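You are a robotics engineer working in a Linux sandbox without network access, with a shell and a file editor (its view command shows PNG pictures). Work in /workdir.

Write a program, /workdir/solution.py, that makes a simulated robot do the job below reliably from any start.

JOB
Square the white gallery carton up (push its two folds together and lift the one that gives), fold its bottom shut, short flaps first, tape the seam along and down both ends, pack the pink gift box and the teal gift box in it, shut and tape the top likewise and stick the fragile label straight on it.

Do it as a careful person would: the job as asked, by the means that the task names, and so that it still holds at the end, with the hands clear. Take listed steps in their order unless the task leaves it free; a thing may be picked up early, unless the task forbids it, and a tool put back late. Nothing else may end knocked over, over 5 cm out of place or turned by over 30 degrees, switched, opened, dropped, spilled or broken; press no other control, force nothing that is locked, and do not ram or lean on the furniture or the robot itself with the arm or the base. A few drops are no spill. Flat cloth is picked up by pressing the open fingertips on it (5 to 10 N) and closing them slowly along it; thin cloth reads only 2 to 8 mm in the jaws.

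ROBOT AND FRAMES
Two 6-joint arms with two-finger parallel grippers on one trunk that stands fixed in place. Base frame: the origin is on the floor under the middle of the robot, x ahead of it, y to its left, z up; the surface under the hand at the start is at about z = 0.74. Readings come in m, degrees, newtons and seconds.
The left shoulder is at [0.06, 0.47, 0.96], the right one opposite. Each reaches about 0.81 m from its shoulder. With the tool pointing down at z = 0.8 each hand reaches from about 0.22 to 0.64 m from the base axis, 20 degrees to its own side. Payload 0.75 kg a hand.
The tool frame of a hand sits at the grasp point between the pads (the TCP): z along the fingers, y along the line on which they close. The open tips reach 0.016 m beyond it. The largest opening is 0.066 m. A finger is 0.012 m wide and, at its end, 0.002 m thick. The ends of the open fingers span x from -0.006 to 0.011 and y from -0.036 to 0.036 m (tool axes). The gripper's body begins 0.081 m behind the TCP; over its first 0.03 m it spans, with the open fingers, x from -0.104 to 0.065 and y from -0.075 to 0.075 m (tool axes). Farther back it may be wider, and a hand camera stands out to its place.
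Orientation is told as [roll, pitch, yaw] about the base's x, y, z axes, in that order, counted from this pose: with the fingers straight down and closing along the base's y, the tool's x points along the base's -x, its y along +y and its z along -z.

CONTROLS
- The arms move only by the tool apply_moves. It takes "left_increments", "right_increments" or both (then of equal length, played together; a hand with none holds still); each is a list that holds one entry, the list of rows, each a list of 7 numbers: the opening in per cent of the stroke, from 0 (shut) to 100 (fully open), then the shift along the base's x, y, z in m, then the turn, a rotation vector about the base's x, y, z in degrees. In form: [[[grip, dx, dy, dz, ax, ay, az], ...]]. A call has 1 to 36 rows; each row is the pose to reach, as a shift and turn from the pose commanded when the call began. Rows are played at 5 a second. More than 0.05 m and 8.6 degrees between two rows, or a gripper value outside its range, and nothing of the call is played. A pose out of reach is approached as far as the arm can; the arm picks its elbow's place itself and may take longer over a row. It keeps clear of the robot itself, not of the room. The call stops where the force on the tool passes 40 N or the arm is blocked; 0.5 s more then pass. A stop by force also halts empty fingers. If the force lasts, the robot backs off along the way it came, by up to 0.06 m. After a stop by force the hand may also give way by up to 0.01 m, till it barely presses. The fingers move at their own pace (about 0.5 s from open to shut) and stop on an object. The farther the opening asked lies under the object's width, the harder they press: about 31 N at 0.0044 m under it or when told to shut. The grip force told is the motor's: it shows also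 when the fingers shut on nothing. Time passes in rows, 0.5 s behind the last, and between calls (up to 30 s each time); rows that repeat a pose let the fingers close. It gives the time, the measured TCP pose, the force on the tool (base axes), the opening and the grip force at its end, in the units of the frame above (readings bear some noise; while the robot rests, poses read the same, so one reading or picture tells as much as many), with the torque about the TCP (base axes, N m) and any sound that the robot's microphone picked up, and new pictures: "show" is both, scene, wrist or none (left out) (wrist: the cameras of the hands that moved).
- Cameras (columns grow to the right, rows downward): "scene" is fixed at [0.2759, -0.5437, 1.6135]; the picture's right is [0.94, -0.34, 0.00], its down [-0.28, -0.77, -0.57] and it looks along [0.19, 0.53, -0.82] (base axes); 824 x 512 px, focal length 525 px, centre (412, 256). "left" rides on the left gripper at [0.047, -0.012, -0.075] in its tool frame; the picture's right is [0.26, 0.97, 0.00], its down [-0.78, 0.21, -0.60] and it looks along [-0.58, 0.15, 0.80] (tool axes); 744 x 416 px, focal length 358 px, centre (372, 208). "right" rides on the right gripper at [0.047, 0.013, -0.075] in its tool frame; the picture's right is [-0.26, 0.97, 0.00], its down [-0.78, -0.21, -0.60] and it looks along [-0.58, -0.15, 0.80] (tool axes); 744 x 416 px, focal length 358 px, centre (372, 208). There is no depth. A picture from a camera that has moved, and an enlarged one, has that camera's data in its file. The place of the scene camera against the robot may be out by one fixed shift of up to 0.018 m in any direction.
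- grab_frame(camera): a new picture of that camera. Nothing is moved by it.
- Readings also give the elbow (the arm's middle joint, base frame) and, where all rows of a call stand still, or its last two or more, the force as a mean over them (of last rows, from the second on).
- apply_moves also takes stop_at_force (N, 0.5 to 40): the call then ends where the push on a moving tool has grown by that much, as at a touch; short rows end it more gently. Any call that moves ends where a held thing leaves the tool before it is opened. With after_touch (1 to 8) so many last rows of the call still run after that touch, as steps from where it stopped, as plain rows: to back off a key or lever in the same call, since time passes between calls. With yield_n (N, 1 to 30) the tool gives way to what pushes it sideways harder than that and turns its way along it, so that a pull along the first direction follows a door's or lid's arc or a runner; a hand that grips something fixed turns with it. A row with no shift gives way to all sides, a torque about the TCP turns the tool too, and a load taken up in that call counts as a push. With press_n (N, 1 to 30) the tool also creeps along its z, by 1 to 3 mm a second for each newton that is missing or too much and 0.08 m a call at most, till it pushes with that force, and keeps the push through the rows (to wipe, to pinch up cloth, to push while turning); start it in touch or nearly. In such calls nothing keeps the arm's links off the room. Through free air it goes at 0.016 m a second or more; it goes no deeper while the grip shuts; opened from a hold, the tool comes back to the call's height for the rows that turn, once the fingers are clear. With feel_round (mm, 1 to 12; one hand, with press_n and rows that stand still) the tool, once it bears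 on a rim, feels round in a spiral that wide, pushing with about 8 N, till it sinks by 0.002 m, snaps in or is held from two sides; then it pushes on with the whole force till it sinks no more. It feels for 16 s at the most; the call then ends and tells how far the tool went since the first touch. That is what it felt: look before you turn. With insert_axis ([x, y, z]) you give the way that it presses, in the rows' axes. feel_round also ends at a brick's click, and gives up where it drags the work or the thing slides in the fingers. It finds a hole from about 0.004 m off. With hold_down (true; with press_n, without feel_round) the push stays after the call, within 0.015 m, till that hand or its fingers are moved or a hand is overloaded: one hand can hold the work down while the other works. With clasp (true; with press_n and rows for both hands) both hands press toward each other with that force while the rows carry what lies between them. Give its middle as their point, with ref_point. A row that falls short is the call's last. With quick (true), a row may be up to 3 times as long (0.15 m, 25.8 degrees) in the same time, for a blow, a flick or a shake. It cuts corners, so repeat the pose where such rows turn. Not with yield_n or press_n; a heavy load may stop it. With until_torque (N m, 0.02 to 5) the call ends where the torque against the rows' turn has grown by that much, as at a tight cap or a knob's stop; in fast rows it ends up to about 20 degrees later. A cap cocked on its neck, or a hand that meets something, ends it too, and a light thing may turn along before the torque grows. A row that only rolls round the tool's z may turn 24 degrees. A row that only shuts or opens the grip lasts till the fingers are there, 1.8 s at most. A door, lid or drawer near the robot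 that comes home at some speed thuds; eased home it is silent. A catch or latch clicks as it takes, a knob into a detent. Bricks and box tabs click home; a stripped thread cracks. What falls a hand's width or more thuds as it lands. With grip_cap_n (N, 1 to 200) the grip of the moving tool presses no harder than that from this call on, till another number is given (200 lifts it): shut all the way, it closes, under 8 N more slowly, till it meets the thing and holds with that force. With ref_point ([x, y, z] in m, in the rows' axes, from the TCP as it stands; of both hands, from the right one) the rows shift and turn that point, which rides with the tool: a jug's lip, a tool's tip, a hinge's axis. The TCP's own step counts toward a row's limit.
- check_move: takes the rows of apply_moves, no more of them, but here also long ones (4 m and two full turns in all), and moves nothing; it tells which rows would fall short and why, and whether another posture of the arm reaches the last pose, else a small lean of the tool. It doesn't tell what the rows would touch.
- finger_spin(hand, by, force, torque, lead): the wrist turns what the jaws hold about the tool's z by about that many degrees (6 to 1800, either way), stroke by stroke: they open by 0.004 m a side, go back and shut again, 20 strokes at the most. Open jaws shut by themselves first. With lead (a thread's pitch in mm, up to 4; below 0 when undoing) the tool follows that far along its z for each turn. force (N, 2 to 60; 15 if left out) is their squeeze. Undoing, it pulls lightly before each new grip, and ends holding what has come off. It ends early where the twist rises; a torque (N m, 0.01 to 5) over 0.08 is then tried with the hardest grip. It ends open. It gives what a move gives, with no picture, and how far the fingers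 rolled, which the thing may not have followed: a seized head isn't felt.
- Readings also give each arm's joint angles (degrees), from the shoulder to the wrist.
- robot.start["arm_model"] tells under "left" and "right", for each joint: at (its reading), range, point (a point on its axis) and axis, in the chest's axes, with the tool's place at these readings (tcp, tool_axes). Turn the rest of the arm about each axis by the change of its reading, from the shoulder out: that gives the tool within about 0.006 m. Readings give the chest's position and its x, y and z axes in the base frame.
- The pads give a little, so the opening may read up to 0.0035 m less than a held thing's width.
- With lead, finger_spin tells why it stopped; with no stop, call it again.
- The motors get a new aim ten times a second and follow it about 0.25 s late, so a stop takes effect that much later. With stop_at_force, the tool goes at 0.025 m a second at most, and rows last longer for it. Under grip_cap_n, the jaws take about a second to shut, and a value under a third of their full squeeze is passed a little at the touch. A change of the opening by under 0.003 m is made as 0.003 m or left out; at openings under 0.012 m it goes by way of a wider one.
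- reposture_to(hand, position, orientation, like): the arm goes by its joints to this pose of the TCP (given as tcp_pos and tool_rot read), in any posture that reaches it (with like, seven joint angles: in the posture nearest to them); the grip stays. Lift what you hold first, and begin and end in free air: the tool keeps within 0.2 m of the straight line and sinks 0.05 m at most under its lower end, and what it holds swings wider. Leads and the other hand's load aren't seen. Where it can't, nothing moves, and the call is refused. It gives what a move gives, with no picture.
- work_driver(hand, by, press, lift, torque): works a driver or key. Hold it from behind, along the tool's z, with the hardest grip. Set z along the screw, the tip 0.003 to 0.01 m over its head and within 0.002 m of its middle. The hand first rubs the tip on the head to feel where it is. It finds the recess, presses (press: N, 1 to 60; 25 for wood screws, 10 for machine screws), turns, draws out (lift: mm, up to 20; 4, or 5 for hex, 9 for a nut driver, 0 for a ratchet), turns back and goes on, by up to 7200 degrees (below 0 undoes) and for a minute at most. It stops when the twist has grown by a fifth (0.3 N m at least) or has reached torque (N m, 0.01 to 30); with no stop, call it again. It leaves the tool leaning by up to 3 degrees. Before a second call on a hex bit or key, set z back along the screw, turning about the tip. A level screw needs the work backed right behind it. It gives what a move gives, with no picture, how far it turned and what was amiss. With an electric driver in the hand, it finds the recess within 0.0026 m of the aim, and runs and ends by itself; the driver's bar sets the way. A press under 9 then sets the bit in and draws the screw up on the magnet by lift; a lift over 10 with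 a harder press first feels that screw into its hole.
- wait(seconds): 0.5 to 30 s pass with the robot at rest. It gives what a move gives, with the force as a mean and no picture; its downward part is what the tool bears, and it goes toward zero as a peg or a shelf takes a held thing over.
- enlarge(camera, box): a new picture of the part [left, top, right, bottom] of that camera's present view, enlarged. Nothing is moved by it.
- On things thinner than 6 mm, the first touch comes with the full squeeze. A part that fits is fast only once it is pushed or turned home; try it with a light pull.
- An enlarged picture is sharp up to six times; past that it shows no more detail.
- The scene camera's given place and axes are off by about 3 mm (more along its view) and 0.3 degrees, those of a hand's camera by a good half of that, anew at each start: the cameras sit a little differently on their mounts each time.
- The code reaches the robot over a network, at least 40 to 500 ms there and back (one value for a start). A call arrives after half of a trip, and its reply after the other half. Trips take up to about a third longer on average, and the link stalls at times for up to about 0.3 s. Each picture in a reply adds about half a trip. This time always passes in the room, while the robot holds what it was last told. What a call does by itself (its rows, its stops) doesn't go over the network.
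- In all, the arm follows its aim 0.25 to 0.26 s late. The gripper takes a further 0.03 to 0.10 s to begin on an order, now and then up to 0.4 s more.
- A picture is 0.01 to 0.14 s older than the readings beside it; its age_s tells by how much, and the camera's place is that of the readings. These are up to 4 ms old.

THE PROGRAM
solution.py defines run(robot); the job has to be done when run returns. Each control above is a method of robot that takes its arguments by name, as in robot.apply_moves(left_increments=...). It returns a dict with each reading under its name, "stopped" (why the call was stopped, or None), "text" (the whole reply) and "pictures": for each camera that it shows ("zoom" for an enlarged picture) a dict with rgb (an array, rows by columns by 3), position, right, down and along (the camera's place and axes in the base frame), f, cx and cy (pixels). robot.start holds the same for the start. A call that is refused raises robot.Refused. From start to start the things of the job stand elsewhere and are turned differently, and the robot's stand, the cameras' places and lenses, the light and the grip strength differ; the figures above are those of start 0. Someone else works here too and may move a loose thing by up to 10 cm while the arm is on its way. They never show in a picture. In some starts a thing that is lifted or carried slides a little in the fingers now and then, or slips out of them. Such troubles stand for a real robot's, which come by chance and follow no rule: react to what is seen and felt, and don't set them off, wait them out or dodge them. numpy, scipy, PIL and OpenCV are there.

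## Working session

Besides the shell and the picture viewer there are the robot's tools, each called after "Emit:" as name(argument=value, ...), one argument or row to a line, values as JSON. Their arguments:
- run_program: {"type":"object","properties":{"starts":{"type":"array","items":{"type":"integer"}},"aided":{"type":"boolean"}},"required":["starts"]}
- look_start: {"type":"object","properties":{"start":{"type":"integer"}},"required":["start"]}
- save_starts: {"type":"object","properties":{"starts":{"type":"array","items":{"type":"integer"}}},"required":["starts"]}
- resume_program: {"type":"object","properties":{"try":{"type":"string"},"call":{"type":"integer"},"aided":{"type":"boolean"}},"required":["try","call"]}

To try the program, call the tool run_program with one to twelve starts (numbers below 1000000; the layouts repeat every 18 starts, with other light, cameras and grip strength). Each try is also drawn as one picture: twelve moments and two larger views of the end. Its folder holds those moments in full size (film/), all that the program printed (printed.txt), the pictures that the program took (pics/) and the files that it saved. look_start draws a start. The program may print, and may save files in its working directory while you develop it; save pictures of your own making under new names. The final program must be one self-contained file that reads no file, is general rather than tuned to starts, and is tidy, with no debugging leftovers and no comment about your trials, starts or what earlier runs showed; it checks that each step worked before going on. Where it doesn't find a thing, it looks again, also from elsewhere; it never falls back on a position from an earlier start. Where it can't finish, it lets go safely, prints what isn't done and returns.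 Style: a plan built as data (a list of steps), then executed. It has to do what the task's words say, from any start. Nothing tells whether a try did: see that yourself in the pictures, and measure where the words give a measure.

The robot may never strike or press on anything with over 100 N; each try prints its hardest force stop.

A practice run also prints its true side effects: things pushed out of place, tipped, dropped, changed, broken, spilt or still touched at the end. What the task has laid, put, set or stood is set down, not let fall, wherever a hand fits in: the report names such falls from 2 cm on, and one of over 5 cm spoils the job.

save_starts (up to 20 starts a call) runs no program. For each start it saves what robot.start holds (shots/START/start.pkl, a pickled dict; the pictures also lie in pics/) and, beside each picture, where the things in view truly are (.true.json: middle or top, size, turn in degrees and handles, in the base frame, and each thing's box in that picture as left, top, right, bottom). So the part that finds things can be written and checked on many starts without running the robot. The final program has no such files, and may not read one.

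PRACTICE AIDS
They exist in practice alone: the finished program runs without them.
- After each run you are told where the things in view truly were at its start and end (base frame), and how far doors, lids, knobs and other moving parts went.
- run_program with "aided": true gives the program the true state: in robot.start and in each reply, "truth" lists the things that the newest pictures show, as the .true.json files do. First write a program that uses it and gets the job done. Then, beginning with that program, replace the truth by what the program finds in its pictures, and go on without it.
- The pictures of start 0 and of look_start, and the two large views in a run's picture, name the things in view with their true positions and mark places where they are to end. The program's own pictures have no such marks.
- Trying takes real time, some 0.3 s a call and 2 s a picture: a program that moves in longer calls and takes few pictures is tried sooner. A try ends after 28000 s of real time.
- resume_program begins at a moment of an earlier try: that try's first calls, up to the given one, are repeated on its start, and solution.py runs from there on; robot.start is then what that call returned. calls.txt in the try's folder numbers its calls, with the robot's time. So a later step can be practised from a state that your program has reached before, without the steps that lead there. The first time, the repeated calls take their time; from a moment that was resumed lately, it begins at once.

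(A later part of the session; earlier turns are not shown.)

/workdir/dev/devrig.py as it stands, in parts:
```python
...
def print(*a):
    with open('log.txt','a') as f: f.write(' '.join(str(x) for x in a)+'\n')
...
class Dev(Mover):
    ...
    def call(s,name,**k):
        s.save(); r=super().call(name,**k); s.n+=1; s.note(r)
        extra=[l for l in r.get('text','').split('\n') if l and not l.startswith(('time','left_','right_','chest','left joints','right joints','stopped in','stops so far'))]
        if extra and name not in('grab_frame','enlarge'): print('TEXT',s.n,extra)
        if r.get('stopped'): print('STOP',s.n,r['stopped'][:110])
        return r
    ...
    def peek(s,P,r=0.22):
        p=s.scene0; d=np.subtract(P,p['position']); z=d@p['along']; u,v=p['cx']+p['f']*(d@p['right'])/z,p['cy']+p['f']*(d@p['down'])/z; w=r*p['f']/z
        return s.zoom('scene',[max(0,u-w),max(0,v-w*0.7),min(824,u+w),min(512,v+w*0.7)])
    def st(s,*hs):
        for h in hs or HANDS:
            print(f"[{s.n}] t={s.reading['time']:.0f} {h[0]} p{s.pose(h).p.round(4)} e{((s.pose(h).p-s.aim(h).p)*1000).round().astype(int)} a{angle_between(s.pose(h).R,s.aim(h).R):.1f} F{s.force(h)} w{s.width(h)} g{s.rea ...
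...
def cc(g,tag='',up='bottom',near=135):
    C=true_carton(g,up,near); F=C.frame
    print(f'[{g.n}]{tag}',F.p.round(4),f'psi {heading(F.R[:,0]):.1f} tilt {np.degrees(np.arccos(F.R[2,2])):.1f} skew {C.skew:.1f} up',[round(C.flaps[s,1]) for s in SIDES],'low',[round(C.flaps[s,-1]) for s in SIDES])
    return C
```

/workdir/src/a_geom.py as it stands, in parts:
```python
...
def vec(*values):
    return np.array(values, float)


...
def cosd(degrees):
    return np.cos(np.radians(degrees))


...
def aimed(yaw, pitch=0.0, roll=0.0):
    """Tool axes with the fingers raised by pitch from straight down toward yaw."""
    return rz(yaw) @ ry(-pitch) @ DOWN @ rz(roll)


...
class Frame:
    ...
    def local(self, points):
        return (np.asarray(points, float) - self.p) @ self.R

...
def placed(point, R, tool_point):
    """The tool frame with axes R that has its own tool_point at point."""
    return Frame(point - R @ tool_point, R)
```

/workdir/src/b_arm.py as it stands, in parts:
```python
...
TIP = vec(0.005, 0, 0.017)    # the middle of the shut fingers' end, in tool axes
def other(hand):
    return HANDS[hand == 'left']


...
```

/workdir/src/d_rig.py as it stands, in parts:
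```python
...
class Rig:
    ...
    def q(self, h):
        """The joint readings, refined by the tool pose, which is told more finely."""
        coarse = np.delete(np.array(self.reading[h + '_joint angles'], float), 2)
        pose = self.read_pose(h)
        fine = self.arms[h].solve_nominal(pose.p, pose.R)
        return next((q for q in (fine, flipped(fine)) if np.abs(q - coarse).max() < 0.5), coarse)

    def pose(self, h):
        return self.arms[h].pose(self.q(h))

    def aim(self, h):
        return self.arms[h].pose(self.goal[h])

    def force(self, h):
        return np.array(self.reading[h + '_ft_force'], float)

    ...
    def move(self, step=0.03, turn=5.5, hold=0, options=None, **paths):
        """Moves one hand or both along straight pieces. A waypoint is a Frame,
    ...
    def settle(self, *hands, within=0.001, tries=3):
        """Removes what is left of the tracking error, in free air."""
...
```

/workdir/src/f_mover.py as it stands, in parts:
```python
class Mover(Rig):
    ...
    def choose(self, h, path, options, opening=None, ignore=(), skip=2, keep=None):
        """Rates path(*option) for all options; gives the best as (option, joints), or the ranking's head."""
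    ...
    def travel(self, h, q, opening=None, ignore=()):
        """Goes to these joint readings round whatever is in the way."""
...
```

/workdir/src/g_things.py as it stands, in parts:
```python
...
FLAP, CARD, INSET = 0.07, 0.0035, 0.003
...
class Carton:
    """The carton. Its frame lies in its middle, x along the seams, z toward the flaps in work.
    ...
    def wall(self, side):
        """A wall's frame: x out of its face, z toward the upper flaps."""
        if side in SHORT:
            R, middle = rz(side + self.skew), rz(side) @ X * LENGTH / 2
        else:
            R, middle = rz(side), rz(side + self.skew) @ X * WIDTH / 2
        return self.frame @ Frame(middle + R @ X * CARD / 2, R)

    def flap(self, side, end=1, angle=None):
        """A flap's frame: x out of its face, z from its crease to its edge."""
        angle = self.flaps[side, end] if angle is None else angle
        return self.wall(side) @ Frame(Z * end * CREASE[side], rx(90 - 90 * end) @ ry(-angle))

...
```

View /workdir/pics/m.png

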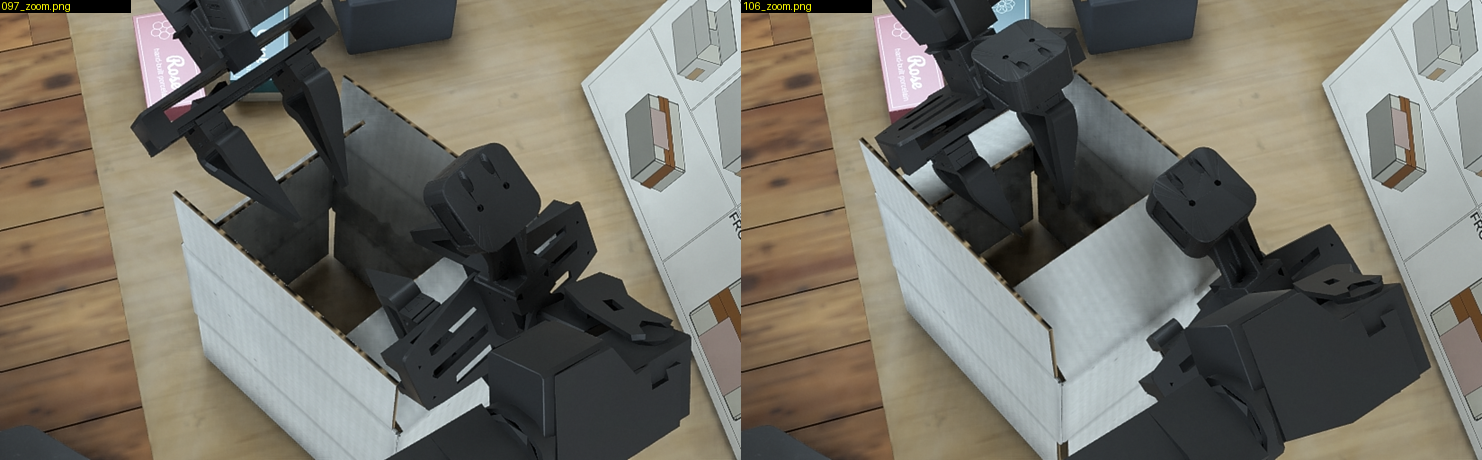

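```bash
cd /workdir
cat > dev/e25.py <<'E'
def experiment(g):
    C=cc(g); who={'right':180,'left':0}; tp=vec(0.010,0,0.017)
    g.move(**{h:g.aim(h)+Z*0.05+C.wall(who[h]).R@X*0.03 for h in who},step=0.01); C=cc(g,'clear')
    def at(h,a,out=0):
        f=lambda *v:np.interp(a,[30,60,90,110,135,160],v)
        return placed(C.flap(who[h],1,a)(CARD/2+out,0,f(60,60,56,50,40,30)/1000),C.wall(who[h]).R@aimed(180,f(60,55,45,38,28,10)),tp)
    a={h:C.flaps[who[h],1] for h in who}; lead={h:vec(0,0,0) for h in who}
    g.move(**{h:at(h,a[h],0.02) for h in who},step=0.01); g.move(**{h:at(h,a[h],0.003) for h in who},step=0.01); g.settle('left','right')
    for top in (55,65,75,85,95,105,115,125,135):
        g.move(**{h:at(h,max(top,a[h]))+lead[h] for h in who},step=0.004,hold=1); C=cc(g,f'held {top}')
        for h in who:
            e=g.aim(h)(tp)-g.pose(h)(tp); lead[h]=np.clip(e,-0.03,0.03)*0.9; W=C.wall(who[h]); print('    ',h,'defl',(e@W.R*1000).round(),'F',(g.force(h)@W.R).round(),'tip',(C.flap(who[h]).local(g.pose(h)(tp))*1000).round())
    g.peek(C.frame.p+Z*0.1)
    g.move(**{h:[at(h,b) for b in range(130,59,-10)] for h in who},step=0.006,hold=2); cc(g,'free')
E
dev/mk dev/e25.py 043 78 | cut -c1-200 | head -12
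```

```text
dry ok
```

Emit:
resume_program(
  try="043_start6",
  call=78,
  aided=true,
)

```text
start 6: the program ran to its end; ended at 242 s after 14 calls; force stops 2, the hardest at 52 N; side effects: pk carton left bottom is still touched; pk carton right bottom is still touched; picture: runs/044_start6/film.png
truly, at the start (base frame, m): white gallery carton middle [0.47, -0.02, 0.742], turned -90.0 degrees; pink gift box middle [0.379, 0.22, 0.757], turned -93.0 degrees; white gallery carton inside top [0.425, -0.02, 0.813], turned -90.0 degrees; teal gift box middle [0.473, 0.229, 0.757], turned -105.0 degrees; fragile label middle [0.585, 0.26, 0.815], turned -93.0 degrees; white gallery carton front bottom flap middle [0.384, -0.02, 0.742], turned to 0.0 degrees (shut 90.0, open 0.0); white gallery carton left bottom flap middle [0.388, 0.01, 0.748], turned to 0.0 degrees (shut 90.0, open 0.0); white gallery carton back bottom flap middle [0.384, -0.16, 0.751], turned to 0.0 degrees (shut 90.0, open 0.0); label feeder middle [0.611, 0.259, 0.777], turned -93.0 degrees; white gallery carton right bottom flap middle [0.388, -0.19, 0.744], turned to -0.0 degrees (shut 90.0, open 0.0); white gallery carton left wall middle [0.47, 0.01, 0.748], turned to 2.0 degrees (shut 90.0, open 0.0); white gallery carton back wall middle [0.47, -0.16, 0.751], turned to 178.0 degrees (shut 90.0, open 0.0); white gallery carton right wall middle [0.47, -0.19, 0.744], turned to 2.0 degrees (shut 90.0, open 0.0); white gallery carton left top flap middle [0.552, 0.01, 0.748], turned to 0.0 degrees (shut 90.0, open 0.0); white gallery carton front top flap middle [0.556, -0.02, 0.742], turned to 0.0 degrees (shut 90.0, open 0.0); white gallery carton back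 top flap middle [0.556, -0.16, 0.751], turned to 0.0 degrees (shut 90.0, open 0.0)
truly, at the end (base frame, m): white gallery carton middle [0.424, 0.108, 0.887], turned 118.0 degrees; white gallery carton inside top [0.353, 0.087, 0.928], turned 118.0 degrees; fragile label middle [0.585, 0.26, 0.815], turned -93.0 degrees; white gallery carton left bottom flap middle [0.387, 0.024, 0.936], turned to 122.8 degrees (shut 90.0, open 0.0); white gallery carton right bottom flap middle [0.319, 0.15, 0.918], turned to 69.1 degrees (shut 90.0, open 0.0); white gallery carton left wall middle [0.404, -0.009, 0.921], turned to 88.5 degrees (shut 90.0, open 0.0); white gallery carton back bottom flap middle [0.28, 0.069, 0.966], turned to -0.9 degrees (shut 90.0, open 0.0); white gallery carton front bottom flap middle [0.41, 0.134, 0.968], turned to -1.4 degrees (shut 90.0, open 0.0); white gallery carton back wall middle [0.295, 0.043, 0.885], turned to 91.5 degrees (shut 90.0, open 0.0); white gallery carton right wall middle [0.315, 0.16, 0.851], turned to 88.5 degrees (shut 90.0, open 0.0); white gallery carton left top flap middle [0.418, -0.034, 0.844], turned to 0.1 degrees (shut 90.0, open 0.0); white gallery carton back top flap middle [0.309, 0.017, 0.804], turned to -1.5 degrees (shut 90.0, open 0.0); label feeder middle [0.611, 0.259, 0.777], turned -93.0 degrees
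truly, parts that move: white gallery carton front bottom flap turns from 90 (shut) to 0 (open) degrees: 0 at the start, -4 to 0 on the way, -1.4 at the end; white gallery carton left bottom flap turns from 90 (shut) to 0 (open) degrees: 0 at the start, 0 to 125.6 on the way, 122.8 at the end; white gallery carton back bottom flap turns from 90 (shut) to 0 (open) degrees: 0 at the start, -2.6 to 0 on the way, -0.9 at the end; white gallery carton right bottom flap turns from 90 (shut) to 0 (open) degrees: -0 at the start, -0 to 70.4 on the way, 69.1 at the end; white gallery carton left wall turns from 90 (shut) to 0 (open) degrees: 2 at the start, 2 to 88.5 on the way, 88.5 at the end; white gallery carton back wall turns from 90 (shut) to 0 (open) degrees: 178 at the start, 91.5 to 178 on the way, 91.5 at the end; white gallery carton right wall turns from 90 (shut) to 0 (open) degrees: 2 at the start, 2 to 88.5 on the way, 88.5 at the end; white gallery carton left top flap turns from 90 (shut) to 0 (open) degrees: 0 at the start, 0 to 0.1 on the way, 0.1 at the end
```

```bash
cd /workdir; dev/see 1 1 0.9 | grep -v '^ \[ ' | cut -c1-200
```

```text
[78] [ 0.4341 -0.084   0.8616] psi 116.8 tilt 0.6 skew -5.7 up [35, -2, 53, -3] low [0, 1, 0, 1]
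[79]clear [ 0.4272 -0.0628  0.861 ] psi 119.9 tilt 0.0 skew -4.6 up [31, -2, 53, -2] low [0, 1, 0, 0]
[85]held 55 [ 0.4139 -0.0422  0.861 ] psi 119.4 tilt 0.0 skew -4.6 up [47, -2, 53, -2] low [0, 1, 0, 0]
     right defl [-0.  1.  0.] F [1. 3. 3.] tip [14.  3. 40.]
     left defl [-0. -2. -3.] F [10.  3.  2.] tip [-21.  -1.  79.]
[86]held 65 [ 0.4028 -0.021   0.8646] psi 118.9 tilt 1.7 skew -4.3 up [55, -2, 54, -2] low [0, 1, 0, 0]
     right defl [-1.  0.  2.] F [ 1. 10. -2.] tip [ 0.  3. 33.]
     left defl [ 1. -1. -7.] F [-9. -1. -2.] tip [-24.  -1.  82.]
[87]held 75 [0.3909 0.0039 0.8662] psi 118.6 tilt 2.9 skew -3.9 up [60, -2, 59, -1] low [0, 0, 0, 1]
     right defl [-0. -1. -2.] F [ 1. -0. -2.] tip [-0.  1. 32.]
     left defl [  3.  -0. -12.] F [-11.  -4.  -1.] tip [-26.  -0.  85.]
[88]held 85 [0.3807 0.0263 0.8672] psi 118.1 tilt 4.0 skew -3.8 up [61, -2, 66, -2] low [0, 0, 0, 2]
     right defl [ -2.  -1. -11.] F [  5. -12.   6.] tip [-1.  2. 32.]
     left defl [  7.   1. -25.] F [-13.  -3.   7.] tip [-25.  -1.  85.]
[89]held 95 [0.3749 0.0448 0.8702] psi 117.6 tilt 6.4 skew -2.9 up [63, -1, 83, -2] low [3, -2, 0, 4]
     right defl [ -3.  -5. -23.] F [ 8. -7. 16.] tip [-1.  2. 33.]
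     left defl [ 19.   5. -44.] F [-17.  -4.  16.] tip [-25.  -1.  84.]
STOP 90 stopped in row 10 (left hand): the force on the tool passed its limit at 40 N (the readings are from after the
[90]held 105 [0.3677 0.0603 0.8783] psi 118.1 tilt 13.3 skew -2.2 up [66, -1, 120, -2] low [3, -2, 0, 4]
     right defl [0. 0. 0.] F [-1. -1.  0.] tip [-0. -3. 51.]
     left defl [0. 0. 0.] F [-2.  2.  1.] tip [-26.  -1.  84.]
[91]held 115 [0.3599 0.0748 0.8857] psi 117.9 tilt 19.9 skew -1.6 up [70, -1, 126, -1] low [3, -2, 0, 4]
     right defl [12.  7. -8.] F [  1. -16.  -0.] tip [-0. -6. 50.]
     left defl [ 25.   2. -28.] F [-24.  -0.  21.] tip [-26.  -1.  82.]
STOP 92 stopped in row 4 (left hand): the force on the tool passed its limit at 52 N (the readings are from after the 
[92]held 125 [0.3599 0.0758 0.886 ] psi 117.9 tilt 19.9 skew -1.5 up [69, -1, 123, -1] low [3, -2, 0, 4]
     right defl [0. 0. 0.] F [-6. 13.  6.] tip [ 0. -8. 53.]
     left defl [0. 0. 0.] F [0. 1. 2.] tip [-26.  -0.  82.]
TROUBLE the right hand cannot reach [0.385 0.029 0.947] (joints [55. nan nan nan nan nan]) [10]
end call 92ls: cannot access '/workdir/runs/044_start6/pics/*.png': No such file or directory
Traceback (most recent call last):
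  File "/workdir/dev/mont.py", line 15, in <module>
    mont(sys.argv[4:],sys.argv[1],int(sys.argv[2]),float(sys.argv[3]))
    ~~~~^^^^^^^^^^^^^^^^^^^^^^^^^^^^^^^^^^^^^^^^^^^^^^^^^^^^^^^^^^^^^^
  File "/workdir/dev/mont.py", line 5, in mont
    w=max(i.width for i in ims); h=max(i.height for i in ims)
ValueError: max() iterable argument is empty
```

View /workdir/pics/m.png

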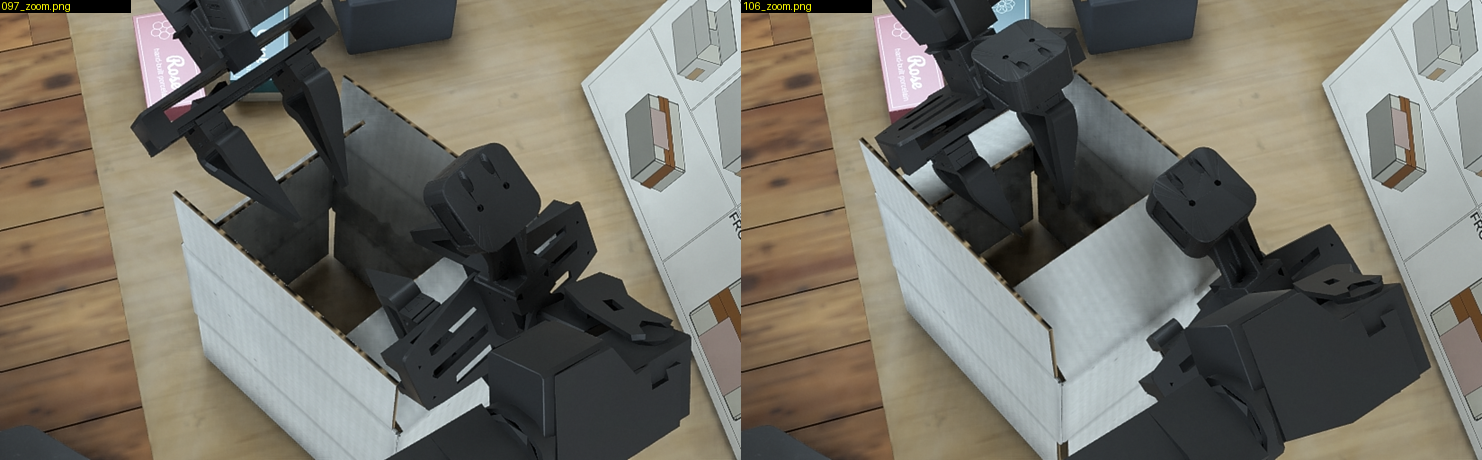

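```bash
cd /workdir
cat > dev/e26.py <<'E'
def experiment(g):
    C=cc(g); who={'right':180,'left':0}; ref=Carton(C.frame,0.0)
    def at(h,a,s,out=0):
        f=lambda *v:np.interp(a,[0,30,60,90,110,135,160],v); side=who[h]
        R=ref.wall(side).R@aimed(180,f(32,32,32,28,22,10,0),s*90*(1 if side==0 else -1))
        return placed(ref.flap(side,1,a)(CARD/2+out+0.002*cosd(a),0,f(58,58,58,54,50,46,46)/1000)+R@X*-0.005,R,TIP)
    for h in ('right','left'):
        def folding(s): return [at(h,0,s,0.02)+Z*0.04]+[at(h,a,s) for a in range(0,151,15)]
        (s,),q=g.choose(h,folding,[(1,),(-1,)] if h=='right' else [(s,)],0.0,ignore=('carton',other(h))); print(s,q[[0,-1]].round().tolist()); g.travel(h,q[0],0.0)
    g.move(**{h:at(h,0,s,0.008) for h in who},step=0.01); g.settle('left','right'); cc(g); g.st()
    a0=0
    for top in (10,25,45,70,90,110,125,140,155):
        if g.move(**{h:[at(h,a,s) for a in np.r_[np.arange(a0,top,5),top]] for h in who},step=0.006,hold=1): break
        C=cc(g,f'held {top}'); a0=top
        print('    ',*[(h,((g.aim(h)(TIP)-g.pose(h)(TIP))@C.wall(who[h]).R*1000).round(),(C.flap(who[h]).local(g.pose(h)(TIP))*1000).round()) for h in who])
        if abs(C.skew)>15: break
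        if top in(90,155): g.peek(C.frame.p+Z*0.1)
    g.move(**{h:[at(h,a,s) for a in np.arange(a0,a0*0.35,-8)] for h in who},step=0.008,hold=2); cc(g,'free'); g.call('wait',seconds=10); cc(g,'later')
E
V=v dev/mk dev/e26.py 042 57 | cut -c1-200 | head -5
```

```text
dry ok
[57] [ 0.4641 -0.1296  0.861 ] psi 120.7 tilt 0.0 skew -5.6 up [0, -1, 0, 0] low [0, -1, 0, 1]
-1 [[15.0, 48.0, 28.0, 30.0, 111.0, -6.0], [31.0, 40.0, 63.0, 2.0, 78.0, -2.0]]
TROUBLE the left hand has no posture for folding [9]
end call 58
```

```bash
cd /workdir; ls; ls dev src runs | head -150
```

```text
dev
pics
runs
shots
solution.py
src
start0
dev:
a1.py
a2.py
c1.py
c2.py
cal1.py
cal2.py
cal3.py
devrig.py
dry.py
e1.py
e10.py
e11.py
e12.py
e13.py
e14.py
e15.py
e16.py
e17.py
e18.py
e19.py
e2.py
e20.py
e21.py
e22.py
e23.py
e24.py
e25.py
e26.py
e3.py
e4.py
e5.py
e6.py
e7.py
e8.py
e9.py
grid.py
kin.py
last
lib.py
mk
mont.py
ov.py
resume.txt
rig.py
see

runs:
002_start7
003_start7
004_start7
005_start7
006_start7
007_start7
008_start7
009_start7
010_start1
010_start7
011_start7
012_start7
013_start7
014_start7
015_start7
016_start7
017_start7
018_start7
019_start6
020_start2
020_start6
020_start7
021_start6
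022_start6
023_start6
024_start6
025_start6
026_start6
027_start6
028_start6
029_start6
030_start6
031_start6
032_start6
033_start6
034_start6
035_start6
036_start6
037_start6
038_start6
039_start6
040_start6
041_start6
042_start6
043_start6
044_start6

src:
a_geom.py
b_arm.py
c_view.py
d_rig.py
e_space.py
f_mover.py
g_things.py
```

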